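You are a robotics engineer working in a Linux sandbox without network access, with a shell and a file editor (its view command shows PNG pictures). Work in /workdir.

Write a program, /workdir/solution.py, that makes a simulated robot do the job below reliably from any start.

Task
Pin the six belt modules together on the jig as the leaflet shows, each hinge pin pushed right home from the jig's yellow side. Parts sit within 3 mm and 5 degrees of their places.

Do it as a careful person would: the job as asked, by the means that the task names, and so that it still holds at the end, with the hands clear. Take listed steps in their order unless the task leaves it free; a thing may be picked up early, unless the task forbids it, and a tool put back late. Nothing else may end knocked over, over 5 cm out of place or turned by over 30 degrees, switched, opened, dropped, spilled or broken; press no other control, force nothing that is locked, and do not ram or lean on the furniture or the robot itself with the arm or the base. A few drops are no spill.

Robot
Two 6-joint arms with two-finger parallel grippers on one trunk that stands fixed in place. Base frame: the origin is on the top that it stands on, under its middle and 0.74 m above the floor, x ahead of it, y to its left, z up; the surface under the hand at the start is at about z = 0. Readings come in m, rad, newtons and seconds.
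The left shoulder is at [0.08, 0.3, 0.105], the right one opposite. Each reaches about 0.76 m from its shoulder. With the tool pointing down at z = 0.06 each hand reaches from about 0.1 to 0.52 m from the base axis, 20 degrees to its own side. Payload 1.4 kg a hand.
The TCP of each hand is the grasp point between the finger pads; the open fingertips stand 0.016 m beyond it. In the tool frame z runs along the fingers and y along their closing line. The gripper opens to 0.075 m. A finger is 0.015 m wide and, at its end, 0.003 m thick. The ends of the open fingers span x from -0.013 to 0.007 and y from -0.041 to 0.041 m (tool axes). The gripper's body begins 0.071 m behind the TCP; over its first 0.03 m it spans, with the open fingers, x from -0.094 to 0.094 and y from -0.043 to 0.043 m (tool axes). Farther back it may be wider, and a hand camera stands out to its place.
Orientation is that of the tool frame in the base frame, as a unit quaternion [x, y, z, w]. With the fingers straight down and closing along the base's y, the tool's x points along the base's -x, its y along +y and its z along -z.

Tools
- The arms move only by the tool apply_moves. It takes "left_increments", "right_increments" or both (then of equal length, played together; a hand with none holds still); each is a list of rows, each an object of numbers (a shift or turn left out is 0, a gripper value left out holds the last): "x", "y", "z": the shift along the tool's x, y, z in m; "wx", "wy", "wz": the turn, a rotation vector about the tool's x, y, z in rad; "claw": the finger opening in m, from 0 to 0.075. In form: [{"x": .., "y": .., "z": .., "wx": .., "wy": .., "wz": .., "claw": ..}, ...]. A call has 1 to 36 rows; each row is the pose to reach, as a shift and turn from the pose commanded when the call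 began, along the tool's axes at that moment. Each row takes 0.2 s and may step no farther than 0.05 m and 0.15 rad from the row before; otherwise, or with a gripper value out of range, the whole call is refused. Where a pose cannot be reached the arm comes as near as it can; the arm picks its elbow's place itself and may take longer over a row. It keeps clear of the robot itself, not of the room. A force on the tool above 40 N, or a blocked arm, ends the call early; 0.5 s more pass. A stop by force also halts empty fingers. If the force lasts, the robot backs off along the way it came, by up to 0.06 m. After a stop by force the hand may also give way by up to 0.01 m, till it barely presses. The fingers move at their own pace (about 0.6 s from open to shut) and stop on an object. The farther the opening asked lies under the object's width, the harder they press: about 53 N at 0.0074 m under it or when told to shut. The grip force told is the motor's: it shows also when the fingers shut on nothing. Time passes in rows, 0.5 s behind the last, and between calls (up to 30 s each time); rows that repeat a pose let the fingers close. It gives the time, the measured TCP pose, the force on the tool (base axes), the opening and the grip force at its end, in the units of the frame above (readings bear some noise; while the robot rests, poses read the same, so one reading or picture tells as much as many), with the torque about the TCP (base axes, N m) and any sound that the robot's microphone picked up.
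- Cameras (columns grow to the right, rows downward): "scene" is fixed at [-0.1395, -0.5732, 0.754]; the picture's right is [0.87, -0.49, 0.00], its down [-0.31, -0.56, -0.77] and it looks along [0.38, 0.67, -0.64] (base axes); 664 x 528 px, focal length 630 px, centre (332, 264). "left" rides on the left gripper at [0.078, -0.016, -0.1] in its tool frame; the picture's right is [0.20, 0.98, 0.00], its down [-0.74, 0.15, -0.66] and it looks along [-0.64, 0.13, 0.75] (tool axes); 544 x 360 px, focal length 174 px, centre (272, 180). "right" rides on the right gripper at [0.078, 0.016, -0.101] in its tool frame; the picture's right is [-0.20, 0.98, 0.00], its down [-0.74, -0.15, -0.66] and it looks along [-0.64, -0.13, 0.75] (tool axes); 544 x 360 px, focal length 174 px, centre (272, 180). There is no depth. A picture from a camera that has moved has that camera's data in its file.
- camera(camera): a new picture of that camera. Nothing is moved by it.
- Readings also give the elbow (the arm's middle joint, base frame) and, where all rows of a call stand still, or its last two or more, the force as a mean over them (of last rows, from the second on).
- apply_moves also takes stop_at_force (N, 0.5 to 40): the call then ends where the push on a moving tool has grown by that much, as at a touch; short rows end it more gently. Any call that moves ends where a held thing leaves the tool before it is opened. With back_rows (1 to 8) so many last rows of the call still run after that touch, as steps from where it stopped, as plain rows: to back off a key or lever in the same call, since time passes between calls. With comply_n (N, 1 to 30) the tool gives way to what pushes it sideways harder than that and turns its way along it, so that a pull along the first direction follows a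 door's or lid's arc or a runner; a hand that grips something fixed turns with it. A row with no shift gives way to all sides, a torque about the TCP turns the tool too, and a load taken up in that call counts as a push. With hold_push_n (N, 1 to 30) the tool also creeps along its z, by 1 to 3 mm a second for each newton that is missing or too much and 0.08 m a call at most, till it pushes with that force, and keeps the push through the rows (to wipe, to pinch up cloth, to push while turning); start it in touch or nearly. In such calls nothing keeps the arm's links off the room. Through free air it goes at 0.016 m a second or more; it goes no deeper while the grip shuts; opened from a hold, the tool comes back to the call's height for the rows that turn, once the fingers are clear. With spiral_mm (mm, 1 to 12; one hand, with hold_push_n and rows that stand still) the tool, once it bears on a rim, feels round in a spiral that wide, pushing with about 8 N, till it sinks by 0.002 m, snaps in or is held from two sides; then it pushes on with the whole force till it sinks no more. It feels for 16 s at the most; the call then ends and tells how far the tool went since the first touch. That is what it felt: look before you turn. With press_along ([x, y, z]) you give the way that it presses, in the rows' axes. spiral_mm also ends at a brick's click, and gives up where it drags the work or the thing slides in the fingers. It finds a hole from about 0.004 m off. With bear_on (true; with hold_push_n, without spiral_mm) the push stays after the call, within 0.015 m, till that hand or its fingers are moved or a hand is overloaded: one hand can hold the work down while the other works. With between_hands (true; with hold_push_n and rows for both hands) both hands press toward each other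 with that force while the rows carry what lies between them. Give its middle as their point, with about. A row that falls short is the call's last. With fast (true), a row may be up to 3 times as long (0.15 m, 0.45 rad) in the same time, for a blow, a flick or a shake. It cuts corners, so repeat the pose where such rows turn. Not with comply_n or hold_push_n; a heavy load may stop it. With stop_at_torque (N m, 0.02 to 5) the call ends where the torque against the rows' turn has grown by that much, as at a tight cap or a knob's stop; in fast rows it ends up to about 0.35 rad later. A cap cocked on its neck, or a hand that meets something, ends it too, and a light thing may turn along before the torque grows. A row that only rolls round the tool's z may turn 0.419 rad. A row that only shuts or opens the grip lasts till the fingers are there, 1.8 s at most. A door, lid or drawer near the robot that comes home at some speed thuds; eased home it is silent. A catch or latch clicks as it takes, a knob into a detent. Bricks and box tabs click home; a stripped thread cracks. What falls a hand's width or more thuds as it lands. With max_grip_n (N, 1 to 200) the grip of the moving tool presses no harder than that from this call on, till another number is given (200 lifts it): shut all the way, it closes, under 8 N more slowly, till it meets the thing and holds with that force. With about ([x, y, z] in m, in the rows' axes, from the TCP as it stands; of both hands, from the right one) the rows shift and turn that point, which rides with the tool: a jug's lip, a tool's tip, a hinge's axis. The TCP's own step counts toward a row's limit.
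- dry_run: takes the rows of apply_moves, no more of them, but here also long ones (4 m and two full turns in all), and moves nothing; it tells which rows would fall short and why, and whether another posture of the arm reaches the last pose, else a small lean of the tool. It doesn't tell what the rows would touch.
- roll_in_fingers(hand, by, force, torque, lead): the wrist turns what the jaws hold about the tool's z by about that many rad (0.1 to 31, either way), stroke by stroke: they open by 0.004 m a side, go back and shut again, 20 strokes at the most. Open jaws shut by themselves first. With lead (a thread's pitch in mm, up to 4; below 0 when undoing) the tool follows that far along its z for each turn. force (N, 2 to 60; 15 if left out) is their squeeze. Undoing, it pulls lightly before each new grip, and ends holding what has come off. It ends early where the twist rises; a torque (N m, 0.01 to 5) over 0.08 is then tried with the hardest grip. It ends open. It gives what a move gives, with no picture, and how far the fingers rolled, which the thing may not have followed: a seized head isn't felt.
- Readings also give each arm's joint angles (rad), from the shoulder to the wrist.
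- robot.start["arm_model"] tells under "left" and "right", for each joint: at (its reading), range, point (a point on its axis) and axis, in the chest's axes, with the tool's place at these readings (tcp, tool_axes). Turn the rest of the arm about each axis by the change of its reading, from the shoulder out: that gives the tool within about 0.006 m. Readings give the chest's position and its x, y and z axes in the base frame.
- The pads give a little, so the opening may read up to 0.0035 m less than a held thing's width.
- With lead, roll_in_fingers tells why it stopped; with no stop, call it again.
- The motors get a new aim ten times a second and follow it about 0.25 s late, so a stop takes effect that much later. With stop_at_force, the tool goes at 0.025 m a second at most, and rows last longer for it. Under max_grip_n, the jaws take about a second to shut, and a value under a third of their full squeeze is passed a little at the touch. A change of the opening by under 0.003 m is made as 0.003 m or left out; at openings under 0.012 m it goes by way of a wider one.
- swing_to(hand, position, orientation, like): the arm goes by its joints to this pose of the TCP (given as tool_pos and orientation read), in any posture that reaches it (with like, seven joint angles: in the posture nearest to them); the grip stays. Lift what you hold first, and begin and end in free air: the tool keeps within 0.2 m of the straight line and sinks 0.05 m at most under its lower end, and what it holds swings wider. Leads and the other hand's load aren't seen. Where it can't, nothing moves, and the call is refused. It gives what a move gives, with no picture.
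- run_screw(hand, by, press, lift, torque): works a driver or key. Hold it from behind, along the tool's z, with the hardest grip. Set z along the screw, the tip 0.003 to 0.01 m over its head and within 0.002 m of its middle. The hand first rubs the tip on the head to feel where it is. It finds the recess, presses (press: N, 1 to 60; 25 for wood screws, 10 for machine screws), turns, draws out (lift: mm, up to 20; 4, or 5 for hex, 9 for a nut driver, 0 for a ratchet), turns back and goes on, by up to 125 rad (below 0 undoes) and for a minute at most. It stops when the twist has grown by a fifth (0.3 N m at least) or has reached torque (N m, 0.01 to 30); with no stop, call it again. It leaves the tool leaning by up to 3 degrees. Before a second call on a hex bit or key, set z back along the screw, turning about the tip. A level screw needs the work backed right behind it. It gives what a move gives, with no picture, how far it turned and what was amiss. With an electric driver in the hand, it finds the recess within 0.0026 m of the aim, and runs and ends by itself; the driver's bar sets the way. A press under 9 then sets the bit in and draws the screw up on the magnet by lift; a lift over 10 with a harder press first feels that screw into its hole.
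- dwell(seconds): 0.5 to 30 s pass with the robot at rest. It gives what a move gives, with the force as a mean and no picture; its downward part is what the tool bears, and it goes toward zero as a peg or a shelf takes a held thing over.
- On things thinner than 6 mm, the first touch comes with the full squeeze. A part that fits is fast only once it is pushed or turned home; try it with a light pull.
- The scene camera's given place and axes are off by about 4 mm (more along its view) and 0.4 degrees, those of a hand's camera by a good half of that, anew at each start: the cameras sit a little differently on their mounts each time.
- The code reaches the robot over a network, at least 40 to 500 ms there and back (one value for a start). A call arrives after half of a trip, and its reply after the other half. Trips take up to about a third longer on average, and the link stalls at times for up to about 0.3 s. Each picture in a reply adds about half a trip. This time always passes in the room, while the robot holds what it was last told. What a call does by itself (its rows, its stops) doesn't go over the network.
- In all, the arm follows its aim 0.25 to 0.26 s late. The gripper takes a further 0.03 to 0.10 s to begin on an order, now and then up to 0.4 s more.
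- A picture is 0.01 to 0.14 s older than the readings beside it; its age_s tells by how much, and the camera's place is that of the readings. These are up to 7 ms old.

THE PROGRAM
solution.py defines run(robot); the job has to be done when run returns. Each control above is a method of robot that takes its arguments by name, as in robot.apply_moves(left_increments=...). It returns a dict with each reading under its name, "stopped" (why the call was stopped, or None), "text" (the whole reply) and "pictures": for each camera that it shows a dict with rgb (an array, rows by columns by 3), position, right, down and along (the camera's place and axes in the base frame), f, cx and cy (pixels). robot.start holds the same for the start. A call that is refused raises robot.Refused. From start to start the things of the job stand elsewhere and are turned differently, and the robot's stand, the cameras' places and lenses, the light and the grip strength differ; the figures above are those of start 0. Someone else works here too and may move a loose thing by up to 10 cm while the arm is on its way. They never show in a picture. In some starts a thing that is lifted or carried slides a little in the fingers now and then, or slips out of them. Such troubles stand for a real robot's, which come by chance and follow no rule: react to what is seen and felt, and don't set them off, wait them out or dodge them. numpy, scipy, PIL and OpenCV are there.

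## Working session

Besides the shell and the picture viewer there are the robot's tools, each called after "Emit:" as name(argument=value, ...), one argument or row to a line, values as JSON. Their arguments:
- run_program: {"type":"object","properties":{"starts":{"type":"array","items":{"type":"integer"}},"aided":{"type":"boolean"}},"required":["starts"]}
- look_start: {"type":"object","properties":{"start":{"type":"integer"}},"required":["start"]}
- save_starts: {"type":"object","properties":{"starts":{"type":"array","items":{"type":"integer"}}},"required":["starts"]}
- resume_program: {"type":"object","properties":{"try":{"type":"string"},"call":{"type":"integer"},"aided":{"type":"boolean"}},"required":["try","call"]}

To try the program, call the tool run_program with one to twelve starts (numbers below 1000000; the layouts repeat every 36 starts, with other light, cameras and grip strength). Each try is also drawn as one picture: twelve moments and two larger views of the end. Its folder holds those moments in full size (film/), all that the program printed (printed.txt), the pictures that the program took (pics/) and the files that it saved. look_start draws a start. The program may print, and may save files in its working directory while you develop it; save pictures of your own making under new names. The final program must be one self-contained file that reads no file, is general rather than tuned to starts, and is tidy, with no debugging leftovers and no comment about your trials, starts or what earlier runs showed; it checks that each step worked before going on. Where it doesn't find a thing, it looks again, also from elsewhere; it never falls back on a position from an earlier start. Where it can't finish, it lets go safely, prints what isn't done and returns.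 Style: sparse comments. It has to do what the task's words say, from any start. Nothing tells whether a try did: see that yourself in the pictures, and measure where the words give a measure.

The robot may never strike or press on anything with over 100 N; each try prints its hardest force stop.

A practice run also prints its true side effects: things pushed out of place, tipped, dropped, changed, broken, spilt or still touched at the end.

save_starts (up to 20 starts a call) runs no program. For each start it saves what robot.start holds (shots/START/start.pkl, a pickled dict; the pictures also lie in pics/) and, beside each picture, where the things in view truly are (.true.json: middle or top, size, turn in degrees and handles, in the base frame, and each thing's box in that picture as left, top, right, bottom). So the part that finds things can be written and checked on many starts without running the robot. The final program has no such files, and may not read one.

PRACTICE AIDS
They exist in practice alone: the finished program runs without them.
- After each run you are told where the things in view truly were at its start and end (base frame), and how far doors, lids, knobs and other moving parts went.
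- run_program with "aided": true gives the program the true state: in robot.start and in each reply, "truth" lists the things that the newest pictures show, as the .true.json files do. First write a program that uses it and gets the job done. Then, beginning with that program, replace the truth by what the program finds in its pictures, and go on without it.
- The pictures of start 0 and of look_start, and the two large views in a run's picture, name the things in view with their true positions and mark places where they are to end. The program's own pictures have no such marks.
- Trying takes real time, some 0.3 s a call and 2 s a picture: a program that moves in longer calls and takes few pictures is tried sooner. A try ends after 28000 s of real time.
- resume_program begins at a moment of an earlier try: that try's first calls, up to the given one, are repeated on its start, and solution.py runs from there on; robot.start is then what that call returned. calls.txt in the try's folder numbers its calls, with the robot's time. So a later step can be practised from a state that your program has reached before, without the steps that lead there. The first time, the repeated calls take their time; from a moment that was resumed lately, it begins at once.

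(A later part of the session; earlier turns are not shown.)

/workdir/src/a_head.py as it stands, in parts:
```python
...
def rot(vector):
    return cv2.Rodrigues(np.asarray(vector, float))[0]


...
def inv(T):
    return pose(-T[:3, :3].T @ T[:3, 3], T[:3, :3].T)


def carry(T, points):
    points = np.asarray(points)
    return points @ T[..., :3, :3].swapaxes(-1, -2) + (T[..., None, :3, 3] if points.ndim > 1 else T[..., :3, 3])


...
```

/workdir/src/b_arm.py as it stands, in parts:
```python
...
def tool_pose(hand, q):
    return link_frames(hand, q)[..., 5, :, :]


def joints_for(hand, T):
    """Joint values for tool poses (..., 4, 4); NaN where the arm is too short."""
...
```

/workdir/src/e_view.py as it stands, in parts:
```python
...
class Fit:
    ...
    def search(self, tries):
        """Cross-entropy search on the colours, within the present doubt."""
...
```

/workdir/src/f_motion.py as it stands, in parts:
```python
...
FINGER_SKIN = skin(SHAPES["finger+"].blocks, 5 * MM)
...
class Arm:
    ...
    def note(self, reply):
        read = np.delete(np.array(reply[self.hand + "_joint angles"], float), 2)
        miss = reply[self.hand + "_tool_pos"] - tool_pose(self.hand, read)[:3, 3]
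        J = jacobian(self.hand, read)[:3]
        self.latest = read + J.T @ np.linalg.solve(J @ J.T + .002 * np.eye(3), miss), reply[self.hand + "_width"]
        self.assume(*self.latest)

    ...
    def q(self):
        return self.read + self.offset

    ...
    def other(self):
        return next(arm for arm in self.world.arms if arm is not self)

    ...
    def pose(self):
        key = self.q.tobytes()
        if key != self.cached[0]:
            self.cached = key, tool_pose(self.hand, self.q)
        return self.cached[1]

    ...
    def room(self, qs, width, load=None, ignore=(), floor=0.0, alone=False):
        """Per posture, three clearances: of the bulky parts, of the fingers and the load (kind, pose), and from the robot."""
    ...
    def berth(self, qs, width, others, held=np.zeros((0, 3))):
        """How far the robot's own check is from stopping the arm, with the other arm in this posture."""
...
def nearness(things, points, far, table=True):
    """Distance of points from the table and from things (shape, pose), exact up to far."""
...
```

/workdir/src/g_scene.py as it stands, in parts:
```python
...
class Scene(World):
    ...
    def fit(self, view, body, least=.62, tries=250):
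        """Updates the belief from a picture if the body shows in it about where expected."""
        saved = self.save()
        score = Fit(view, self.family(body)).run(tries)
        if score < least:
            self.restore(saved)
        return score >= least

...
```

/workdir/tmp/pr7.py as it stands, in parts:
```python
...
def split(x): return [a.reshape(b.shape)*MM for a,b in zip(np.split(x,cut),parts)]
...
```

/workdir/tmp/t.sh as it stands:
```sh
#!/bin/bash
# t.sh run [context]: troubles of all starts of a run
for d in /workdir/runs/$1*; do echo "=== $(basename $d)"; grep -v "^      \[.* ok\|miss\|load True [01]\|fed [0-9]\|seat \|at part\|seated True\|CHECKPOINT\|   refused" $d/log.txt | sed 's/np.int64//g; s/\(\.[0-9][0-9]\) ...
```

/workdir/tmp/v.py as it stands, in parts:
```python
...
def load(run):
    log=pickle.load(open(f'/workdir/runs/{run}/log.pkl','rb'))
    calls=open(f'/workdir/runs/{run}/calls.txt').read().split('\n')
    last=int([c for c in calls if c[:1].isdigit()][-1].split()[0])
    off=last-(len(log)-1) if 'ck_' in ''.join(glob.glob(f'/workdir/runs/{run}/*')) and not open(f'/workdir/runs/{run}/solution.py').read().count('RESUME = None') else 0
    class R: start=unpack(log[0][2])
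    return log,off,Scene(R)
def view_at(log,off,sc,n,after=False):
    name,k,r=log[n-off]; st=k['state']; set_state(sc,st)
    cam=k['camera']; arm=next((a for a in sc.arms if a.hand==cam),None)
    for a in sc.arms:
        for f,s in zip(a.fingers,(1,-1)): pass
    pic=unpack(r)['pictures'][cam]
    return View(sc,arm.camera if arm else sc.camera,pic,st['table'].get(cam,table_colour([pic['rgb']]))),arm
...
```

```bash
cd /workdir && grep -n "" runs/031_start219/log.txt | sed -n '/pin 5/,$p' | head -70 | cut -c1-200; cat tmp/v.py tmp/rd.py
```

```text
226:CHECKPOINT pin 5 is not home 172
227:PLAN 4 [ 226.3 -571.9   20.7] right 9.53 turn 3 grip 14 variant 0 rest [300.  -76.2   0. ] [(0, 0, 72), (0, 34, 72)]
228:      [177] jig ok e0.89 c0.93 n763 [ 0.2 -1.5 -0.7  2.5 -7.8 -3.3]
229:      [177] rack ok e0.84 c0.91 n2152 [-3.5  2.2  3.1  0.4 -1.2  3.9]
230:      [179] rack ok e0.82 c0.95 n2507 [ 0.8  0.8  1.4 -2.  -4.9  0.6]
231:   miss [-1.5 -0.6  0.7 -1.2  5.1  2.9]
232:      [183] rack ok e0.83 c0.95 n2692 [ 0.1  0.1  1.3 -1.  -2.5  0.7]
233:   at part [-0.7  0.3  0.1  4.3  4.8 -0.9]
234:   width 0.0106
235:      [186] 4 ok e0.67 c0.92 n239 
236:   load True 0.85
237:      [186] jig ok e0.93 c0.90 n690 [ 0.2 -0.4 -0.2  0.2 -0.6 -2.6]
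238:      [186] rack ok e0.86 c0.93 n1885 [-1.3 -0.2  0.9  0.5  0.9  1.4]
239:      [188] 4 ok e0.70 c0.90 n236 
240:   load True 0.29
241:      [188] jig ok e0.86 c0.91 n2525 [-1.6 -2.3 -1.4  0.3  7.3  2.5]
242:      [188] rack ok e0.79 c0.88 n640 [-0.   0.1  0.   0.1  0.2  0.2]
243:CHECKPOINT pin 5 is not home 191
244:PLAN 4 [299.9 -76.2   4.5] left 8.5 turn 3 grip 72 variant 34 rest None []
245:      [196] jig ok e0.72 c0.91 n1988 [-1.9  0.2  0.7  3.1  9.  -2.6]
246:      [196] rack FAIL e0.64 c0.54 n128 [-0.1 -0.2  0.4 -0.5 -0.1  0.2]
247:      [196] 4 ok e0.78 c0.85 n159 [ 0.  -0.   0.   0.   0.1  0. ]
248:      [198] jig ok e0.63 c0.88 n1505 [-0.9 -0.6  1.6 -1.8  0.7 -1.2]
249:      [198] rack FAIL e0.00 c0.25 n0 [0. 0. 0. 0. 0. 0.]
250:      [198] 4 ok e0.69 c0.85 n171 [ 0.  -0.   0.  -0.   0.1 -0. ]
251:   miss [-0.5 -0.5 -0.7  3.3  0.8  0.2]
252:      [200] jig ok e0.67 c0.90 n1290 [-0.2 -0.7  0.5 -1.3 -0.4  0.4]
253:      [200] rack FAIL e0.00 c0.00 n0 [0. 0. 0. 0. 0. 0.]
254:      [200] 4 FAIL e0.50 c0.73 n178 [ 0.  -0.   0.  -0.   0.1 -0. ]
255:      [200] 4 ok e0.50 c0.73 n177 [ 0.4 -2.2  0.3  1.6  0.2 -0.9]
256:   at part [ 0.9  0.  -1.7  6.   2.1  1.3]
257:   width 0.0046
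258:      [203] 4 ok e0.43 c0.86 n81 
259:   load True 0.16
260:      [203] jig ok e0.71 c0.91 n1968 [ 1.2  4.5 -3.4  3.   4.8 -0.8]
261:      [203] rack FAIL e0.66 c0.57 n148 [-0.1 -0.5  0.9 -0.9 -0.3  0.1]
262:      [205] 4 FAIL e0.02 c0.00 n36 
263:   load False 0.0
264:   swung False [0. 0. 0. 0. 0. 0.]
265:TROUBLE pin 5 is not home a part is not in the fingers as it was
266:CHECKPOINT pin 5 is not home 206
267:PLAN 4 [ 145.4 -267.7   83.2] left 10.16 turn 0 grip 0 variant 0 rest [300.  -76.4   0. ] [(0, 0, 72), (0, 34, 72)]
268:      [208] 4 ok e0.69 c0.83 n80 
269:   load True 0.47
270:      [208] jig ok e0.74 c0.90 n1412 [ 0.8  0.3  1.1  1.9  4.4 -1.4]
271:CHECKPOINT pin 5 is not home 211
272:PLAN 4 [300.  -76.3   4.5] left 8.84 turn 3 grip 72 variant 34 rest None []
273:      [213] jig ok e0.76 c0.87 n1284 [-0.4 -0.4 -0.5  0.8  4.4 -0.5]
274:      [213] 4 ok e0.82 c0.86 n161 [ 0.1 -0.1 -0.   0.   0.1 -0. ]
275:      [215] jig ok e0.72 c0.87 n1143 [-1.5  0.3 -0.1  0.6  3.8  0. ]
276:      [215] 4 ok e0.66 c0.79 n169 [ 0.  -0.   0.  -0.   0.1 -0.1]
277:   miss [ 0.8 -0.7  0.  -2.5  1.6  2.2]
278:      [218] jig ok e0.72 c0.90 n1054 [-1.4 -0.1 -0.6  0.2  2.4 -0.5]
279:      [218] 4 FAIL e0.56 c0.63 n178 [-0.  -0.2 -0.   0.1  0.2 -0.3]
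280:      [218] 4 ok e0.60 c0.65 n177 [-0.9 -1.6  0.2  0.8  0.1 -0.2]
281:   at part [-1.8 -1.2 -1.3 -1.1  1.5 -6. ]
282:   width 0.0046
283:      [221] 4 ok e0.62 c0.85 n77 
284:   load True 0.3
285:      [221] jig ok e0.75 c0.90 n1444 [ 4.5  2.  -0.4  1.2 -0.1  1. ]
286:      [223] 4 FAIL e0.09 c0.00 n29 
287:   load False 0.0
288:   swung False [0. 0. 0. 0. 0. 0.]
289:TROUBLE pin 5 is not home a part is not in the fingers as it was
290:CHECKPOINT pin 5 is not home 224
291:PLAN 4 [ 146.6 -268.1   85.8] left 10.11 turn 0 grip 0 variant 0 rest [300.  -76.4   0. ] [(0, 0, 72), (0, 34, 72)]
292:      [226] 4 ok e0.37 c0.87 n76 
293:   load True 0.34
294:      [226] jig ok e0.73 c0.91 n1979 [ 2.5  1.1 -0.2  2.4  4.7 -3.4]
295:      [226] rack FAIL e0.66 c0.56 n151 [-0.  -0.3  0.5 -0.5 -0.   0.2]
"""v.py run n1 n2 ... : pictures of these calls with the belief BEFORE (state) drawn in; -c crop"""
exec(open('/workdir/tmp/lib.py').read())
exec(open('/workdir/src/y_dev.py').read().split('_view = Scene.view')[0])
def load(run):
    log=pickle.load(open(f'/workdir/runs/{run}/log.pkl','rb'))
    calls=open(f'/workdir/runs/{run}/calls.txt').read().split('\n')
    last=int([c for c in calls if c[:1].isdigit()][-1].split()[0])
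    off=last-(len(log)-1) if 'ck_' in ''.join(glob.glob(f'/workdir/runs/{run}/*')) and not open(f'/workdir/runs/{run}/solution.py').read().count('RESUME = None') else 0
    class R: start=unpack(log[0][2])
    return log,off,Scene(R)
def view_at(log,off,sc,n,after=False):
    name,k,r=log[n-off]; st=k['state']; set_state(sc,st)
    cam=k['camera']; arm=next((a for a in sc.arms if a.hand==cam),None)
    for a in sc.arms:
        for f,s in zip(a.fingers,(1,-1)): pass
    pic=unpack(r)['pictures'][cam]
    return View(sc,arm.camera if arm else sc.camera,pic,st['table'].get(cam,table_colour([pic['rgb']]))),arm
if __name__=='__main__':
    a=[x for x in sys.argv[1:] if x[0]!='-']; fl=[x for x in sys.argv[1:] if x[0]=='-']
    log,off,sc=load(a[0]); ims=[]
    for n in map(int,a[1:]):
        v,arm=view_at(log,off,sc,n)
        if '-f' in fl:
            if arm and arm.load: sc.fit(v,arm.load)
            for b in (sc.jig,sc.rack):
                if sc.shown(v,b)>.3: sc.fit(v,b)
        s=5 if '-c' in fl else 2
        im=overlay(v,[] if '-n' in fl else [b for b in sc.bodies if b.kind not in('leaflet','palm') and sc.shown(v,b)>.05],s)
        if '-c' in fl:
            c=(v.project(carry(arm.pose,[[0,0,.01]]))[0]).astype(int)
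            im=im[max(c[1]-75,0)*s:(c[1]+45)*s,(c[0]-80)*s:(c[0]+80)*s]
        cv2.putText(im,str(n),(5,20),0,.7,(0,255,255),2); ims.append(im)
    tile(ims,min(2,len(ims)) if len(ims)<5 else 3,(800,600) if len(ims)<5 else (600,450))
exec(open('/workdir/tmp/v.py').read().split("if __name__")[0])
L,off,sc=load(sys.argv[1]); hand=sys.argv[2]
for n in range(int(sys.argv[3]),int(sys.argv[4])+1):
    name,k,r=L[n-off]
    if name!='apply_moves': print(n,name); continue
    rows=k.get(hand+'_increments')
    print(n,len(rows) if rows else 0,np.array(r[hand+'_tool_pos'])*1e3,'F',np.array(r[hand+'_wrist_force']),'T',np.array(r[hand+'_torque'])*100,'w %.1f'%(r[hand+'_width']*1e3),'q',np.array(r[hand+'_joint angles'])*1e3, r['stopped'] or '')
```

```bash
cd /workdir && grep -n "" runs/031_start216/log.txt | sed -n '/CHECKPOINT pin 1/,$p' | head -90 | cut -c1-200; tmp/t.sh 031_start235 3 | head -90
```

```text
205:CHECKPOINT pin 1 is not home 144
206:PLAN 4 [217.5  -3.8  20.6] right 9.13 turn 3 grip 63 variant 41 rest None []
207:      [149] jig ok e0.92 c0.93 n2572 [-2.8 -2.5 -3.1  2.5  4.2 -2.4]
208:      [149] rack ok e0.83 c0.95 n1552 [-0.1  0.1  0.2 -0.1 -0.7  0.2]
209:      [151] jig ok e0.91 c0.94 n2159 [ 1.9  1.1 -1.5 -2.2 -0.5 -4.2]
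210:      [151] rack ok e0.84 c0.96 n1643 [ 0.1 -0.  -0.3  0.9 -0.2  0.2]
211:   miss [ 0.5 -1.   1.   2.2 -1.  -9.5]
212:      [156] jig ok e0.87 c0.93 n2042 [-1.6  0.1 -0.7  0.6  1.6  1. ]
213:      [156] rack ok e0.83 c0.96 n1808 [-0.1 -0.  -0.   0.2 -0.4 -0.1]
214:   at part [-1.4 -2.7 -1.8 -8.3  5.3  5.2]
215:   width 0.0047
216:      [159] 4 ok e0.83 c0.85 n104 
217:   load True 0.5
218:      [159] jig ok e0.93 c0.92 n2590 [-0.3 -0.8  0.1  1.8  0.4  0.9]
219:      [159] rack ok e0.86 c0.95 n1411 [-0.4 -0.1  1.1 -1.5 -0.9 -0.1]
220:      [161] 4 ok e0.67 c0.80 n100 
221:   load True 0.61
222:      [161] jig ok e0.96 c0.91 n2043 [ 1.   0.7  2.5  6.  -1.4 -3.4]
223:      [163] 4 ok e0.66 c0.84 n99 
224:   load True 0.29
225:      [163] jig ok e0.95 c0.93 n1994 [ 1.7  0.1 -0.1  0.2 -0.9 -1.2]
226:   miss [ 1.7  0.9  1.5  4.3  0.9 -3.4]
227:      [165] 4 ok e0.62 c0.86 n100 
228:   load True 0.58
229:      [165] jig ok e0.95 c0.92 n2046 [ 0.1  0.6  0.  -0.6 -0.3 -0.5]
230:   miss [ 0.6 -0.5 -0.9 -1.9 -0.  -1.4]
231:      [167] 4 ok e0.68 c0.85 n100 
232:   load True 0.22
233:      [167] jig ok e0.95 c0.90 n2015 [ 0.1 -0.5 -0.2  0.   0.6 -0.3]
234:   miss [ 0.5  0.9  2.3 10.6  0.9  0.3]
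235:      [169] 4 ok e0.72 c0.84 n100 
236:   load True 0.22
237:      [169] jig ok e0.95 c0.93 n2036 [-0.  -0.1  0.2  0.3  0.6 -0.2]
238:   miss [ 0.2  0.7  0.8  3.1 -1.1 -0.8]
239:      [171] 4 ok e0.67 c0.84 n101 
240:   load True 0.27
241:      [171] jig ok e0.95 c0.92 n2028 [-0.2 -0.   0.1 -0.2  0.4 -0.1]
242:   miss [-0.1  0.5  1.1  2.7  1.2  0.4]
243:      [173] 4 ok e0.59 c0.85 n100 
244:   load True 0.64
245:      [173] jig ok e0.96 c0.90 n2075 [ 0.2  0.  -0.1 -0.1 -0.3 -0.6]
246:   miss [ 0.4 -0.6 -1.9 -1.1 -0.9 -0.4]
247:   fed 57 [ 0.4 -0.  -0.5]
248:   fed 53 [-1.3  0.7  1.4]
249:   fed 49 [-0.   0.5  0.7]
250:   fed 46 [ 0.  -0.7 -0.2]
251:   fed 42 [ 1.5 -0.4 -0.6]
252:   fed 38 [ 4.7 -0.7 -1.1]
253:      [181] 4 ok e0.65 c0.84 n101 
254:   load True 0.5
255:      [181] jig ok e0.94 c0.92 n2487 [ 3.   0.3 -1.2  0.6 -2.5 -2. ]
256:   fed to 44.88279987976293
257:      [184] 4 ok e0.65 c0.84 n99 
258:   load True 0.35
259:      [184] jig ok e0.95 c0.89 n2068 [-1.7  0.   0.5  0.1  3.   0.8]
260:   miss [-2.   0.2  1.2  2.4  2.7  3.6]
261:      [186] 4 ok e0.67 c0.84 n100 
262:   load True 0.24
263:      [186] jig ok e0.95 c0.93 n2014 [ 0.3  0.2  0.1  0.1  0.1 -0.2]
264:   miss [ 0.3  1.1  1.8  5.  -1.1  0.3]
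265:      [188] 4 ok e0.62 c0.84 n100 
266:   load True 0.54
267:      [188] jig ok e0.94 c0.92 n2072 [-0.4  0.2 -0.  -0.2  0.7  0.5]
268:   miss [-0.4  0.6 -0.7 -0.2  1.3  0.6]
269:      [190] 4 ok e0.59 c0.84 n99 
270:   load True 0.42
271:      [190] jig ok e0.95 c0.92 n2046 [-0.   0.5  0.2 -0.2  0.1  0.5]
272:   miss [-0.1 -0.2  0.7 -0.6  0.7 -1.9]
273:   fed 57 [ 0.7 -1.4 -2.4]
274:   fed 53 [-0.8 -0.7 -0.7]
275:   fed 49 [-0.7 -0.   0.3]
276:   fed 46 [-1.  -0.5 -1.1]
277:   fed 42 [ 1.7 -0.7  0.5]
278:   fed 38 [ 3.3 -0.8 -1.9]
279:   fed 34 [ 6.5 -0.9 -2.1]
280:      [200] 4 ok e0.76 c0.83 n103 
281:   load True 0.76
282:      [200] jig ok e0.93 c0.92 n2463 [ 4.  -1.2 -0.7  1.5 -3.  -2.8]
283:   fed to 43.4987799272244
284:      [203] 4 ok e0.60 c0.82 n100 
285:   load True 0.37
286:      [203] jig ok e0.96 c0.93 n2137 [-1.4  0.6  1.1  0.4  1.6  0.6]
287:   miss [-1.7 -0.  -1.  -2.1  1.1  4.2]
288:      [205] 4 ok e0.57 c0.84 n99 
289:   load True 0.55
290:      [205] jig ok e0.95 c0.90 n2053 [-0.6 -0.4 -0.1 -0.7  0.8  0.2]
291:   miss [-0.1 -0.6  0.8 -0.6  2.   2. ]
292:      [207] 4 ok e0.59 c0.85 n101 
293:   load True 0.31
294:      [207] jig ok e0.95 c0.93 n2058 [-0.3 -0.   0.1  0.   0.3  0.1]
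=== 031_start235
      [124] 1 FAIL e0.07 c0.08 n333 [-1.  -0.2 -0.6 -1.   3.4 -0.3]
      [126] 1 FAIL e0.11 c0.47 n387 [-0.6 -0.7  0.3  2.8 -3.4 -0.8]
      [126] 1 FAIL e0.20 c0.60 n373 [-11.9   0.4   2.2   3.4  24.5  -5.3]
TROUBLE module 6 is not on the jig something is not where it was
--
PLAN 4 [200.  -13.1   4.5] left 6.35 turn 3 grip 24 variant 4 rest None []
   width 0.01
   !! 224 apply_moves None {'left ': "row 1 (row 1: the arm would meet the robot's body; short by 0.00 m and 0.0 rad)"}
TROUBLE pin 4 is not home the left arm was stopped: out of reach
--
      [245] rack FAIL e0.76 c0.50 n114 [-0.   0.  -0.   0.1  0.3  0.2]
   width 0.00
   load True 4.2
TROUBLE pin 4 is not home a part is not in the fingers as it was
--
PLAN 4 [349.9 -72.9   4.5] left 7.95 turn 3 grip 31 variant 4 rest None []
   width 0.01
   load True 3.02
TROUBLE pin 4 is not home a part is not in the fingers as it was
--
PLAN 4 [299.9 -73.    4.5] left 8.19 turn 3 grip 31 variant 4 rest None []
   width 0.01
   load True 6.05
TROUBLE pin 4 is not home a part is not in the fingers as it was
--
   width 0.01
      [321] jig FAIL e0.58 c0.65 n851 [-2.6  0.2 -0.1  1.3 -0.3  0.6]
   !! 322 apply_moves None {'left ': "row 1 (row 1: the arm would meet the robot's body; short by 0.00 m and 0.01 rad)"}
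TROUBLE pin 5 is not home the left arm was stopped: out of reach
PLAN 4 [300.1 371.9 248.1] left 7.22 turn 0 grip 0 variant 3 rest None []
   !! 328 apply_moves None {'left ': "row 18 (row 18: the arm would meet the robot's body; short by 0.00 m and 0.01 rad)"}
TROUBLE pin 5 is not home the left arm was stopped: out of reach
PLAN 4 [300.9 373.7 241.2] left 6.87 turn 0 grip 0 variant 3 rest None []
   !! 333 apply_moves None {'left ': 'row 18 (row 18: the arm would meet the other arm; short by 0.00 m and 0.0 rad)'}
TROUBLE pin 5 is not home the left arm was stopped: out of reach
PLAN 4 [303.8 371.9 241.3] left 7.65 turn 0 grip 0 variant 3 rest None []
   !! 340 apply_moves None {'left ': "row 18 (row 18: the arm would meet the robot's body; short by 0.00 m and 0.01 rad)"}
TROUBLE pin 5 is not home the left arm was stopped: out of reach
PLAN 4 [305.2 371.  240.3] left 7.36 turn 0 grip 0 variant 3 rest None []
   !! 345 apply_moves None {'left ': "row 18 (row 18: the arm would meet the robot's body; short by 0.00 m and 0.01 rad)"}
TROUBLE pin 5 is not home the left arm was stopped: out of reach
PLAN 4 [304.2 371.5 241.7] left 8.79 turn 0 grip 0 variant 3 rest None []
   !! 350 apply_moves None {'left ': 'row 18 (row 18: the arm would meet the other arm; short by 0.00 m and 0.0 rad)'}
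TROUBLE pin 5 is not home the left arm was stopped: out of reach
PLAN 4 [303.  371.2 241.5] left 8.56 turn 0 grip 0 variant 3 rest None []
   !! 355 apply_moves None {'left ': "row 18 (row 18: the arm would meet the robot's body; short by 0.00 m and 0.01 rad)"}
TROUBLE pin 5 is not home the left arm was stopped: out of reach
PLAN 4 [304.7 372.2 242.1] left 8.88 turn 0 grip 0 variant 3 rest None []
   !! 360 apply_moves None {'left ': 'row 18 (row 18: the arm would meet the other arm; short by 0.00 m and 0.0 rad)'}
TROUBLE pin 5 is not home the left arm was stopped: out of reach
PLAN 4 [306.3 370.5 244.9] left 9.05 turn 0 grip 0 variant 3 rest None []
   !! 365 apply_moves None {'left ': "row 18 (row 18: the arm would meet the robot's body; short by 0.00 m and 0.01 rad)"}
TROUBLE pin 5 is not home the left arm was stopped: out of reach
PLAN 4 [305.  372.4 237.8] left 9.32 turn 0 grip 0 variant 3 rest None []
   !! 370 apply_moves None {'left ': 'row 18 (row 18: the arm would meet the other arm; short by 0.00 m and 0.01 rad)'}
TROUBLE pin 5 is not home the left arm was stopped: out of reach
--
PLAN 4 [200.1 -13.1   4.5] left 4.65 turn 3 grip 23 variant 5 rest None []
   width 0.01
   !! 422 apply_moves None {'left ': "row 1 (row 1: the arm would meet the robot's body; short by 0.00 m and 0.0 rad)"}
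TROUBLE pin 3 is not home the left arm was stopped: out of reach
PLAN 4 [ 144.8 -248.5   85.8] left 4.3 turn 0 grip 0 variant 5 rest None []
   !! 426 apply_moves None {'left ': "row 1 (row 1: the arm would meet the robot's body; short by 0.01 m and 0.0 rad)"}
TROUBLE pin 3 is not home the left arm was stopped: out of reach
PLAN 4 [ 143.5 -246.6   80.2] left 4.34 turn 0 grip 0 variant 5 rest None []
   !! 430 apply_moves None {'left ': "row 2 (row 2: the arm would meet the robot's body; short by 0.00 m and 0.01 rad)"}
TROUBLE pin 3 is not home the left arm was stopped: out of reach
PLAN 4 [ 144.  -246.1   80.1] left 4.87 turn 0 grip 0 variant 5 rest None []
   !! 434 apply_moves None {'left ': "row 1 (row 1: the arm would meet the robot's body; short by 0.01 m and 0.0 rad)"}
TROUBLE pin 3 is not home the left arm was stopped: out of reach
--
   !! 437 apply_moves None {'left ': "row 1 (row 1: the arm would meet the robot's body; short by 0.00 m and 0.0 rad)"}
PLAN 4 [ 142.7 -250.5   63.5] left 5.47 turn 0 grip 0 variant 5 rest None []
   !! 440 apply_moves None {'left ': "row 2 (row 2: the arm would meet the robot's body; short by 0.00 m and 0.01 rad)"}
TROUBLE pin 3 is not home the left arm was stopped: out of reach
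   !! 441 apply_moves None {'left ': "row 1 (row 1: the arm would meet the robot's body; short by 0.00 m and 0.0 rad)"}
PLAN 4 [ 144.5 -240.6   85. ] left 4.46 turn 0 grip 0 variant 20 rest None []
   !! 445 apply_moves None {'left ': "row 1 (row 1: the arm would meet the robot's body; short by 0.01 m and 0.0 rad)"}
TROUBLE pin 3 is not home the left arm was stopped: out of reach
PLAN 4 [ 141.9 -243.    83.8] left 5.41 turn 0 grip 0 variant 5 rest None []
   !! 449 apply_moves None {'left ': "row 1 (row 1: the arm would meet the robot's body; short by 0.00 m and 0.0 rad)"}
TROUBLE pin 3 is not home the left arm was stopped: out of reach
PLAN 4 [ 142.2 -245.3   79.7] left 4.61 turn 0 grip 0 variant 5 rest None []
   !! 453 apply_moves None {'left ': "row 2 (row 2: the arm would meet the robot's body; short by 0.00 m and 0.0 rad)"}
TROUBLE pin 3 is not home the left arm was stopped: out of reach
PLAN 4 [ 147.6 -243.7   77.6] left 3.05 turn 0 grip 0 variant 5 rest None []
   !! 459 apply_moves None {'left ': "row 1 (row 1: the arm would meet the robot's body; short by 0.00 m and 0.01 rad)"}
TROUBLE pin 2 is not home the left arm was stopped: out of reach
PLAN 4 [ 142.4 -204.    89.4] left 3.61 turn 0 grip 0 variant 5 rest None []
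```

```bash
cd /workdir && cat > tmp/oor.py <<'E'
"""refused rows of real runs against the berth model"""
exec(open('/workdir/tmp/v.py').read().split("if __name__")[0])
def rowpose(T,r): return T@pose([r['x'],r['y'],r['z']],rot([r['wx'],r['wy'],r['wz']]))
for run in sys.argv[1:]:
    L,off,sc=load(run); prev=L[0][2]; seen=0
    for n,(name,k,r) in enumerate(L):
        if name!='apply_moves': continue
        for arm in sc.arms:
            key=[x for x in r if x.startswith(arm.hand+' hand out')]
            if key:
                m=re.search(r'row (\d+): (.*)\)',r[key[0]]); arm.note(r); arm.other.note(r); q1=arm.read.copy()
                rows=k[arm.hand+'_increments']; arm.note(prev); T=tool_pose(arm.hand,arm.read)
                qs=joints_for(arm.hand,np.array([rowpose(T,x) for x in rows]))
                b=arm.berth(qs,prev[arm.hand+'_width'],arm.other.read)*1e3
                print(run[-3:],n,arm.hand,'row',m[1],'/',len(rows),m[2][10:],'w',prev[arm.hand+'_width'],rows[0].get('claw'),'| row b',b[int(m[1])-1].round(1),'min',b.min().round(1),'end b',(arm.berth(q1[None],r[arm.hand+'_width'],arm.other.read)*1e3),np.round(q1*100),np.array(r[arm.hand+'_tool_pos'])*1e3,'oth',np.round(arm.other.read[:2]*100))
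        prev=r
E
OMP_NUM_THREADS=1 python tmp/oor.py 031_start242 031_start235 | head -60;  OMP_NUM_THREADS=1 python tmp/v.py 031_start219 200 203 205 208 -c
```

```text
242 340 right row 2 / 9 uld meet the robot's body; short by 0.003 m and 0.0 rad w 0.0104 None | row b 1.2 min 1.2 end b [4.8] [140. -31. 241. 137. 203. 143.] [ 111.  -208.9   56.7] oth [-43.  -2.]
242 346 right row 2 / 9 uld meet the robot's body; short by 0.009 m and 0.0 rad w 0.0104 None | row b -0.3 min -0.3 end b [5.] [141. -32. 240. 139. 203. 145.] [ 109.9 -210.6   61.3] oth [-43.  -2.]
242 352 right row 2 / 9 uld meet the robot's body; short by 0.007 m and 0.017 rad w 0.0104 None | row b -0.4 min -0.4 end b [4.1] [141. -32. 240. 138. 203. 143.] [ 109.2 -208.4   59.3] oth [-43.  -2.]
242 358 right row 2 / 9 uld meet the robot's body; short by 0.007 m and 0.0 rad w 0.0104 None | row b -0.0 min -0.0 end b [4.8] [141. -31. 240. 138. 203. 144.] [ 109.9 -209.1   59.5] oth [-43.  -2.]
242 364 right row 2 / 9 uld meet the robot's body; short by 0.008 m and 0.017 rad w 0.0104 None | row b -0.1 min -0.1 end b [4.7] [141. -32. 240. 139. 203. 144.] [ 109.7 -209.7   60.2] oth [-43.  -2.]
242 370 right row 2 / 9 uld meet the robot's body; short by 0.008 m and 0.017 rad w 0.0104 None | row b 0.1 min 0.1 end b [5.2] [141. -32. 240. 138. 203. 144.] [ 110.2 -209.6   59.7] oth [-43.  -2.]
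242 376 right row 2 / 9 uld meet the robot's body; short by 0.008 m and 0.0 rad w 0.0104 None | row b -0.4 min -0.4 end b [4.9] [141. -32. 240. 139. 203. 144.] [ 109.6 -209.3   61. ] oth [-43.  -2.]
242 382 right row 2 / 9 uld meet the robot's body; short by 0.007 m and 0.0 rad w 0.0104 None | row b 0.3 min 0.3 end b [4.7] [142. -31. 240. 138. 203. 145.] [ 109.8 -208.8   59.6] oth [-43.  -2.]
242 388 right row 2 / 9 uld meet the robot's body; short by 0.009 m and 0.017 rad w 0.0104 None | row b 0.1 min 0.1 end b [4.8] [141. -32. 240. 138. 203. 144.] [ 109.8 -209.9   60.1] oth [-43.  -2.]
242 394 right row 2 / 9 uld meet the robot's body; short by 0.007 m and 0.0 rad w 0.0104 None | row b 1.0 min 1.0 end b [4.7] [141. -31. 240. 138. 203. 144.] [ 109.8 -208.5   59.6] oth [-43.  -2.]
235 224 left row 1 / 6 uld meet the robot's body; short by 0.004 m and 0.0 rad w 0.0106 None | row b -0.8 min -0.8 end b [3.2] [142.  81. 106.  76. 163. 146.] [ 111.9 -276.4   59.2] oth [-250.   46.]
235 225 left row 1 / 6 uld meet the robot's body; short by 0.009 m and 0.0 rad w 0.0106 None | row b 3.4 min 3.4 end b [3.3] [142.  81. 106.  76. 163. 146.] [ 111.9 -276.3   59.6] oth [-250.   46.]
235 226 left row 1 / 6 uld meet the robot's body; short by 0.011 m and 0.0 rad w 0.0106 None | row b 3.6 min 3.6 end b [3.2] [142.  81. 106.  76. 163. 146.] [ 111.9 -276.3   59.3] oth [-250.   46.]
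235 227 left row 1 / 6 uld meet the robot's body; short by 0.012 m and 0.0 rad w 0.0106 None | row b 3.4 min 3.4 end b [3.2] [142.  81. 106.  76. 163. 146.] [ 111.9 -276.3   59.3] oth [-250.   46.]
235 322 left row 1 / 7 uld meet the robot's body; short by 0.009 m and 0.017 rad w 0.0103 None | row b 1.1 min 1.1 end b [7.8] [ 135.   93.   92.   72.   86. -178.] [ 123.1 -314.3   62.8] oth [-250.   46.]
235 328 left row 18 / 19 uld meet the robot's body; short by 0.006 m and 0.017 rad w 0.0103 None | row b 2.4 min 2.4 end b [8.4] [ 135.   94.   87.   81.   87. -177.] [ 122.2 -309.2   68.4] oth [-250.   46.]
235 333 left row 18 / 19 uld meet the other arm; short by 0.006 m and 0.0 rad w 0.0103 None | row b 2.8 min 2.8 end b [6.6] [ 135.   93.   88.   79.   87. -177.] [ 121.  -310.6   74.1] oth [-250.   46.]
235 340 left row 18 / 19 uld meet the robot's body; short by 0.006 m and 0.017 rad w 0.0103 None | row b 4.0 min 4.0 end b [7.6] [ 135.   93.   89.   79.   87. -177.] [ 121.3 -309.3   70.9] oth [-250.   46.]
235 345 left row 18 / 19 uld meet the robot's body; short by 0.006 m and 0.017 rad w 0.0103 None | row b 3.3 min 3.3 end b [6.9] [ 135.   94.   87.   79.   87. -178.] [ 121.9 -312.2   70.8] oth [-250.   46.]
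235 350 left row 18 / 19 uld meet the other arm; short by 0.005 m and 0.0 rad w 0.0103 None | row b 5.0 min 5.0 end b [7.4] [ 135.   94.   87.   80.   86. -178.] [ 121.8 -310.8   70.4] oth [-250.   46.]
235 355 left row 18 / 19 uld meet the robot's body; short by 0.008 m and 0.017 rad w 0.0103 None | row b 1.5 min 1.5 end b [7.2] [ 135.   93.   89.   78.   87. -177.] [ 121.3 -310.2   71.5] oth [-250.   46.]
235 360 left row 18 / 19 uld meet the other arm; short by 0.004 m and 0.0 rad w 0.0103 None | row b 5.0 min 5.0 end b [6.2] [ 135.   93.   87.   79.   87. -178.] [ 121.5 -313.1   73.2] oth [-250.   46.]
235 365 left row 18 / 19 uld meet the robot's body; short by 0.007 m and 0.017 rad w 0.0103 None | row b 2.7 min 2.7 end b [7.4] [ 135.   94.   86.   82.   86. -178.] [ 121.3 -309.6   72.5] oth [-250.   46.]
235 370 left row 18 / 19 uld meet the other arm; short by 0.006 m and 0.017 rad w 0.0103 None | row b 4.1 min 4.1 end b [6.9] [ 135.   94.   87.   80.   87. -178.] [ 121.7 -311.8   70.7] oth [-250.   46.]
235 422 left row 1 / 8 uld meet the robot's body; short by 0.006 m and 0.0 rad w 0.0103 None | row b 3.8 min 3.8 end b [8.7] [147.  80.  95. 104. 180. 148.] [ 111.8 -239.5   72.4] oth [-249.   46.]
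235 426 left row 1 / 9 uld meet the robot's body; short by 0.01 m and 0.0 rad w 0.0103 None | row b 5.8 min 2.8 end b [10.7] [147.  78.  96. 103. 180. 149.] [ 111.5 -239.9   76.8] oth [-249.   46.]
235 430 left row 2 / 10 uld meet the robot's body; short by 0.009 m and 0.017 rad w 0.0103 None | row b 4.5 min 2.5 end b [9.5] [147.  80.  95. 104. 180. 149.] [ 112.7 -241.3   72.5] oth [-249.   46.]
235 434 left row 1 / 10 uld meet the robot's body; short by 0.01 m and 0.0 rad w 0.0103 None | row b 5.1 min -0.1 end b [10.8] [147.  77.  98. 103. 179. 149.] [ 110.7 -237.2   78.1] oth [-249.   47.]
235 435 left row 1 / 4 uld meet the robot's body; short by 0.011 m and 0.0 rad w 0.0103 None | row b 17.5 min 17.5 end b [10.6] [147.  77.  98. 103. 179. 149.] [ 110.4 -237.2   78.1] oth [-249.   47.]
235 436 left row 1 / 4 uld meet the robot's body; short by 0.014 m and 0.0 rad w 0.0103 None | row b 17.3 min 17.3 end b [10.6] [147.  77.  98. 103. 179. 148.] [ 110.4 -237.2   78.2] oth [-249.   47.]
235 437 left row 1 / 4 uld meet the robot's body; short by 0.009 m and 0.0 rad w 0.0103 None | row b 17.4 min 17.4 end b [10.2] [147.  77.  97. 104. 179. 148.] [ 109.1 -235.9   79.1] oth [-249.   47.]
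235 440 left row 2 / 10 uld meet the robot's body; short by 0.004 m and 0.017 rad w 0.0103 None | row b 2.5 min 0.9 end b [9.9] [146.  79.  97. 103. 181. 149.] [ 114.3 -238.9   69.9] oth [-249.   47.]
235 441 left row 1 / 5 uld meet the robot's body; short by 0.009 m and 0.0 rad w 0.0103 None | row b 13.7 min 13.7 end b [9.4] [146.  79. 100. 101. 181. 149.] [ 115.2 -236.5   66.2] oth [-249.   47.]
235 445 left row 1 / 9 uld meet the robot's body; short by 0.013 m and 0.0 rad w 0.0103 None | row b 4.5 min -0.6 end b [11.1] [147.  78.  95. 107. 180. 148.] [ 110.2 -234.3   79.1] oth [-249.   47.]
235 449 left row 1 / 10 uld meet the robot's body; short by 0.006 m and 0.0 rad w 0.0103 None | row b 8.0 min 0.4 end b [10.] [147.  79.  93. 106. 179. 149.] [ 109.4 -237.9   78.5] oth [-249.   47.]
235 453 left row 2 / 11 uld meet the robot's body; short by 0.005 m and 0.0 rad w 0.0103 None | row b 1.5 min -0.1 end b [10.9] [146.  78. 103.  98. 181. 148.] [ 117.2 -237.8   64.7] oth [-249.   47.]
235 459 left row 1 / 7 uld meet the robot's body; short by 0.003 m and 0.017 rad w 0.0103 None | row b 1.4 min 1.4 end b [5.8] [146.  62. 132.  89. 179. 148.] [ 110.4 -191.2   48.5] oth [-249.   47.]
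235 463 left row 2 / 11 uld meet the robot's body; short by 0.004 m and 0.0 rad w 0.0103 None | row b 1.1 min -1.1 end b [7.8] [146.  59. 131.  81. 178. 148.] [ 108.2 -215.1   76.5] oth [-249.   47.]
235 464 left row 1 / 4 uld meet the robot's body; short by 0.012 m and 0.0 rad w 0.0103 None | row b 13.4 min 13.4 end b [7.3] [146.  59. 131.  81. 178. 148.] [ 107.6 -215.4   76.5] oth [-249.   47.]
235 479 left row 1 / 7 uld meet the robot's body; short by 0.003 m and 0.0 rad w 0.0103 None | row b 2.7 min 2.7 end b [5.7] [146.  61. 134.  86. 180. 148.] [ 111.7 -196.6   55.4] oth [-249.   47.]
235 480 left row 1 / 6 uld meet the robot's body; short by 0.007 m and 0.0 rad w 0.0103 None | row b 7.3 min 7.3 end b [6.] [146.  61. 132.  87. 180. 148.] [ 111.2 -196.    58.7] oth [-249.   47.]
235 481 left row 1 / 6 uld meet the robot's body; short by 0.014 m and 0.0 rad w 0.0103 None | row b 8.9 min 8.9 end b [6.] [146.  61. 132.  87. 180. 148.] [ 111.2 -196.1   58.7] oth [-249.   47.]
235 482 left row 1 / 6 uld meet the robot's body; short by 0.012 m and 0.0 rad w 0.0103 None | row b 8.8 min 8.8 end b [5.9] [146.  60. 133.  87. 181. 148.] [ 111.  -196.1   59. ] oth [-249.   47.]
235 483 left row 1 / 3 uld meet the robot's body; short by 0.01 m and 0.087 rad w 0.0103 None | row b 6.1 min 6.1 end b [5.8] [146.  60. 133.  87. 181. 148.] [ 110.9 -196.    59. ] oth [-249.   47.]
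235 484 left row 1 / 6 uld meet the robot's body; short by 0.014 m and 0.0 rad w 0.0103 None | row b 8.8 min 8.8 end b [5.9] [146.  60. 133.  87. 181. 148.] [ 110.9 -196.    59.1] oth [-249.   47.]
235 485 left row 1 / 6 uld meet the robot's body; short by 0.014 m and 0.0 rad w 0.0103 None | row b 8.9 min 8.9 end b [5.9] [146.  60. 133.  87. 181. 148.] [ 110.9 -196.    59.1] oth [-249.   47.]
235 486 left row 1 / 6 uld meet the robot's body; short by 0.014 m and 0.0 rad w 0.0103 None | row b 8.9 min 8.9 end b [5.9] [146.  60. 133.  87. 181. 148.] [ 110.9 -196.    59.1] oth [-249.   47.]
235 487 left row 1 / 3 uld meet the robot's body; short by 0.011 m and 0.087 rad w 0.0103 None | row b 6.1 min 6.1 end b [5.8] [146.  60. 133.  87. 181. 148.] [ 110.8 -195.9   59.2] oth [-249.   47.]
235 488 left row 1 / 6 uld meet the robot's body; short by 0.014 m and 0.0 rad w 0.0103 None | row b 8.9 min 8.9 end b [5.8] [146.  60. 133.  87. 181. 148.] [ 110.8 -195.9   59.2] oth [-249.   47.]
235 489 left row 1 / 6 uld meet the robot's body; short by 0.014 m and 0.0 rad w 0.0103 None | row b 8.9 min 8.9 end b [5.8] [146.  60. 133.  87. 181. 148.] [ 110.8 -195.9   59.2] oth [-249.   47.]
235 490 left row 1 / 6 uld meet the robot's body; short by 0.014 m and 0.0 rad w 0.0103 None | row b 8.9 min 8.9 end b [5.8] [146.  60. 133.  87. 181. 148.] [ 110.8 -195.9   59.2] oth [-249.   47.]
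235 491 left row 1 / 3 uld meet the robot's body; short by 0.01 m and 0.087 rad w 0.0103 None | row b 6.1 min 6.1 end b [5.7] [146.  60. 133.  87. 181. 148.] [ 110.7 -196.    59.2] oth [-249.   47.]
235 495 left row 5 / 12 uld meet the robot's body; short by 0.006 m and 0.017 rad w 0.0103 None | row b -0.8 min -0.8 end b [6.6] [146.  58. 132.  82. 177. 148.] [ 106.4 -211.8   76.7] oth [-249.   47.]
235 510 left row 1 / 7 uld meet the robot's body; short by 0.005 m and 0.017 rad w 0.0103 None | row b 2.7 min 2.7 end b [6.] [146.  61. 134.  85. 180. 148.] [ 112.  -197.3   56.2] oth [-249.   47.]
235 511 left row 1 / 6 uld meet the robot's body; short by 0.008 m and 0.0 rad w 0.0103 None | row b 7.7 min 7.7 end b [6.1] [146.  61. 133.  87. 181. 148.] [ 111.6 -197.2   58.7] oth [-249.   47.]
235 512 left row 1 / 6 uld meet the robot's body; short by 0.014 m and 0.0 rad w 0.0103 None | row b 8.8 min 8.8 end b [6.] [146.  61. 133.  87. 181. 148.] [ 111.5 -197.2   58.7] oth [-249.   47.]
235 513 left row 1 / 6 uld meet the robot's body; short by 0.012 m and 0.0 rad w 0.0103 None | row b 8.7 min 8.7 end b [6.1] [146.  61. 132.  87. 181. 148.] [ 111.3 -196.8   59.5] oth [-249.   47.]
```

View /workdir/tmp/a.png

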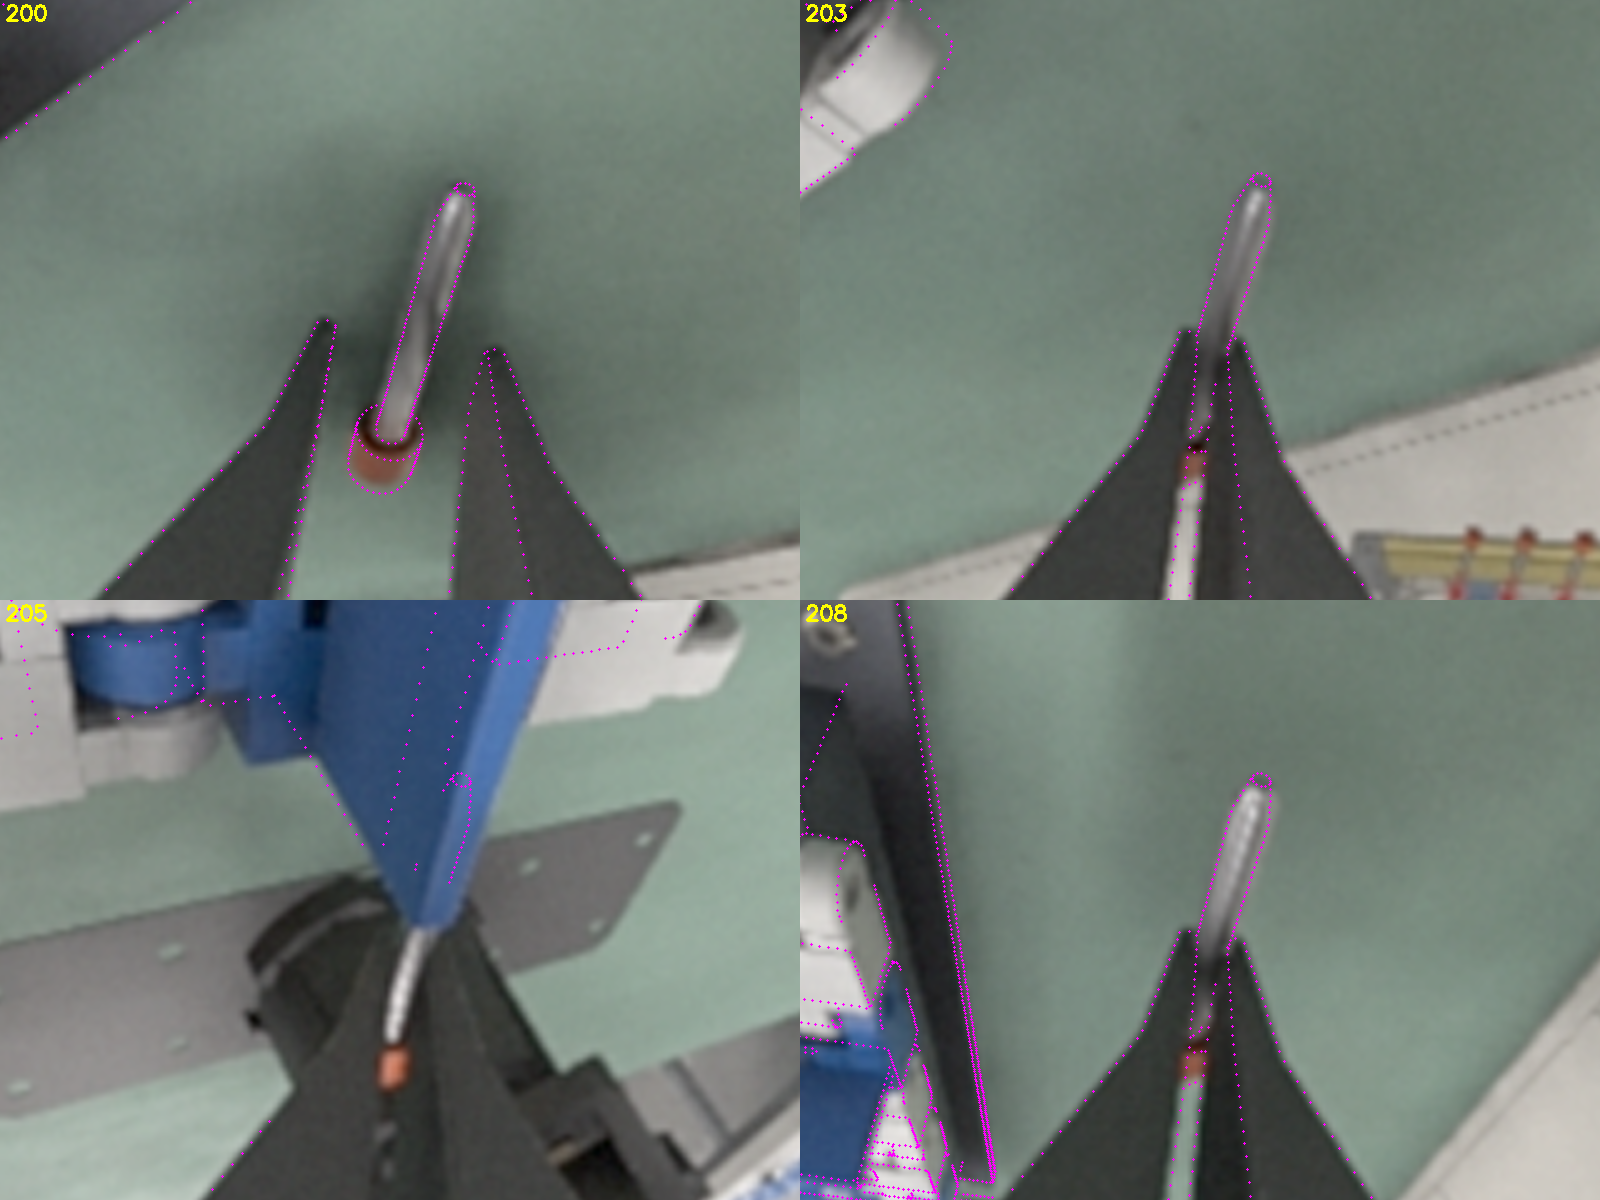

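```bash
cd /workdir && OMP_NUM_THREADS=1 python tmp/v.py 031_start216 173 181 200 -c; OMP_NUM_THREADS=1 python tmp/rd.py 031_start216 right 172 201 | cut -c1-120; cat > tmp/t6.py <<'E'
exec(open('/workdir/tmp/v.py').read().split("if __name__")[0])
L,off,sc=load(sys.argv[1])
for n in map(int,sys.argv[2:]):
    v,arm=view_at(L,off,sc,n); sc.fit(v,sc.jig); print(n,arm.room(arm.q[None],arm.width)[:,0]*1e3)
    fine=carry(arm.pose,np.vstack([(FINGER_SKIN+arm.width/2*Y)*[1,s,1] for s in(1,-1)]))
    for b in sc.bodies:
        if not isinstance(b.parent,Arm):
            d=nearness([(b.shape,b.pose)],fine,.03,False)
            if d.min()<.012: print('  ',b.kind,b.place*1e3,d.min()*1e3,carry(inv(arm.pose),fine[d.argmin()])*1e3)
E
OMP_NUM_THREADS=1 python tmp/t6.py 031_start216 181 200
```

```text
172 13 [116.6 284.3  82.6] F [ 0.5 -1.1 -0.4] T [3. 1. 0.] w 4.7 q [1461.  597.    0. 1491.  244. 1782. 1496.] 
173 camera
174 2 [120.7 283.8  81.1] F [0.5 0.5 0.3] T [-4. -1. -4.] w 4.7 q [1452.  597.    0. 1501.  229. 1778. 1491.] 
175 2 [126.3 283.4  79.2] F [-1.2 -2.1 -0.2] T [ 2.  1. -2.] w 4.7 q [1442.  602.    0. 1497.  229. 1773. 1485.] 
176 2 [129.  283.3  79.9] F [-1.1 -2.1  0.1] T [ 1. -1. -7.] w 4.7 q [1433.  602.    0. 1496.  229. 1763. 1475.] 
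177 2 [132.8 284.5  80.6] F [-0.4 -2.5 -1.3] T [7. 1. 2.] w 4.7 q [1426.  609.    0. 1475.  244. 1759. 1464.] 
178 2 [135.3 284.1  81.2] F [-1.2  3.1 -0.1] T [-8.  2. -7.] w 4.7 q [1421.  607.    0. 1480.  239. 1749. 1463.] 
179 2 [135.9 284.   80.7] F [-1.8 -4.  -0.4] T [ 4. -2. -8.] w 4.7 q [1417.  611.    0. 1475.  244. 1745. 1456.] 
180 8 [135.9 284.   81.7] F [0.2 0.7 1.7] T [ 0. -2. -2.] w 4.7 q [1417.  607.    0. 1478.  239. 1744. 1457.] 
181 camera
182 8 [118.8 283.1  79.1] F [ 0.   1.4 -0.8] T [-4.  2.  2.] w 4.7 q [1452.  600.    0. 1499.  234. 1766. 1484.] 
183 13 [119.1 283.6  79.1] F [0.8 0.4 0.6] T [0. 1. 2.] w 4.7 q [1457.  602.    0. 1496.  237. 1785. 1494.] 
184 camera
185 13 [117.1 282.7  78.8] F [ 0.6 -0.1 -0.8] T [1. 0. 0.] w 4.7 q [1459.  599.    0. 1499.  239. 1782. 1496.] 
186 camera
187 13 [117.3 283.   81.3] F [ 1.1  4.2 -0.4] T [-6.  0. -1.] w 4.7 q [1459.  595.    0. 1499.  237. 1782. 1494.] 
188 camera
189 13 [116.9 283.7  80.3] F [ 0.5  2.3 -1.5] T [ 1.  2. -1.] w 4.7 q [1459.  597.    0. 1499.  234. 1780. 1492.] 
190 camera
191 2 [120.1 284.9  83.4] F [-0.3 -0.9 -0.5] T [ 6.  0. -2.] w 4.7 q [1454.  599.    0. 1489.  239. 1777. 1491.] 
192 2 [125.5 284.4  81.6] F [-0.9  0.4  0.8] T [-3.  0. -2.] w 4.7 q [1442.  600.    0. 1496.  229. 1772. 1484.] 
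193 2 [129.5 283.7  80.8] F [-0.4 -3.1 -0.9] T [ 3.  0. -2.] w 4.7 q [1431.  604.    0. 1485.  241. 1758. 1475.] 
194 2 [133.6 284.1  81.8] F [-0.5 -3.2 -0.2] T [ 0.  3. -1.] w 4.7 q [1426.  604.    0. 1484.  239. 1759. 1463.] 
195 2 [134.9 284.1  80.5] F [-0.1 -0.2  0.8] T [-7. -7. -3.] w 4.7 q [1419.  607.    0. 1485.  232. 1747. 1461.] 
196 2 [136.3 283.7  80.9] F [-2.5 -2.7  1.6] T [-9. -5. -1.] w 4.7 q [1415.  609.    0. 1477.  244. 1742. 1459.] 
197 8 [137.1 284.1  82.8] F [-0.2  1.5  1. ] T [ -7.  -4. -10.] w 4.7 q [1415.  607.    0. 1473.  244. 1745. 1456.] 
198 2 [137.2 283.8  82.3] F [-1.4  0.5  2.9] T [ -5. -16. -18.] w 4.7 q [1412.  607.    0. 1477.  241. 1735. 1450.] 
199 8 [137.8 283.9  83.1] F [-1.1  0.1  0.1] T [ 7. -8. -7.] w 4.7 q [1412.  606.    0. 1477.  243. 1735. 1452.] 
200 camera
201 9 [118.5 284.   80. ] F [ 1.5  2.1 -0.8] T [-1. -1.  5.] w 4.7 q [1452.  602.    0. 1491.  241. 1763. 1487.] 
181 [21.7  2.  20.6]
   2 [210.9 256.6  43.2] 1.9835933258178728 [-33.6   3.5 -16.6]
200 [22.5  0.4 21.4]
   2 [210.9 256.6  43.2] 0.4427414707604399 [-33.6   3.5 -16.6]
```

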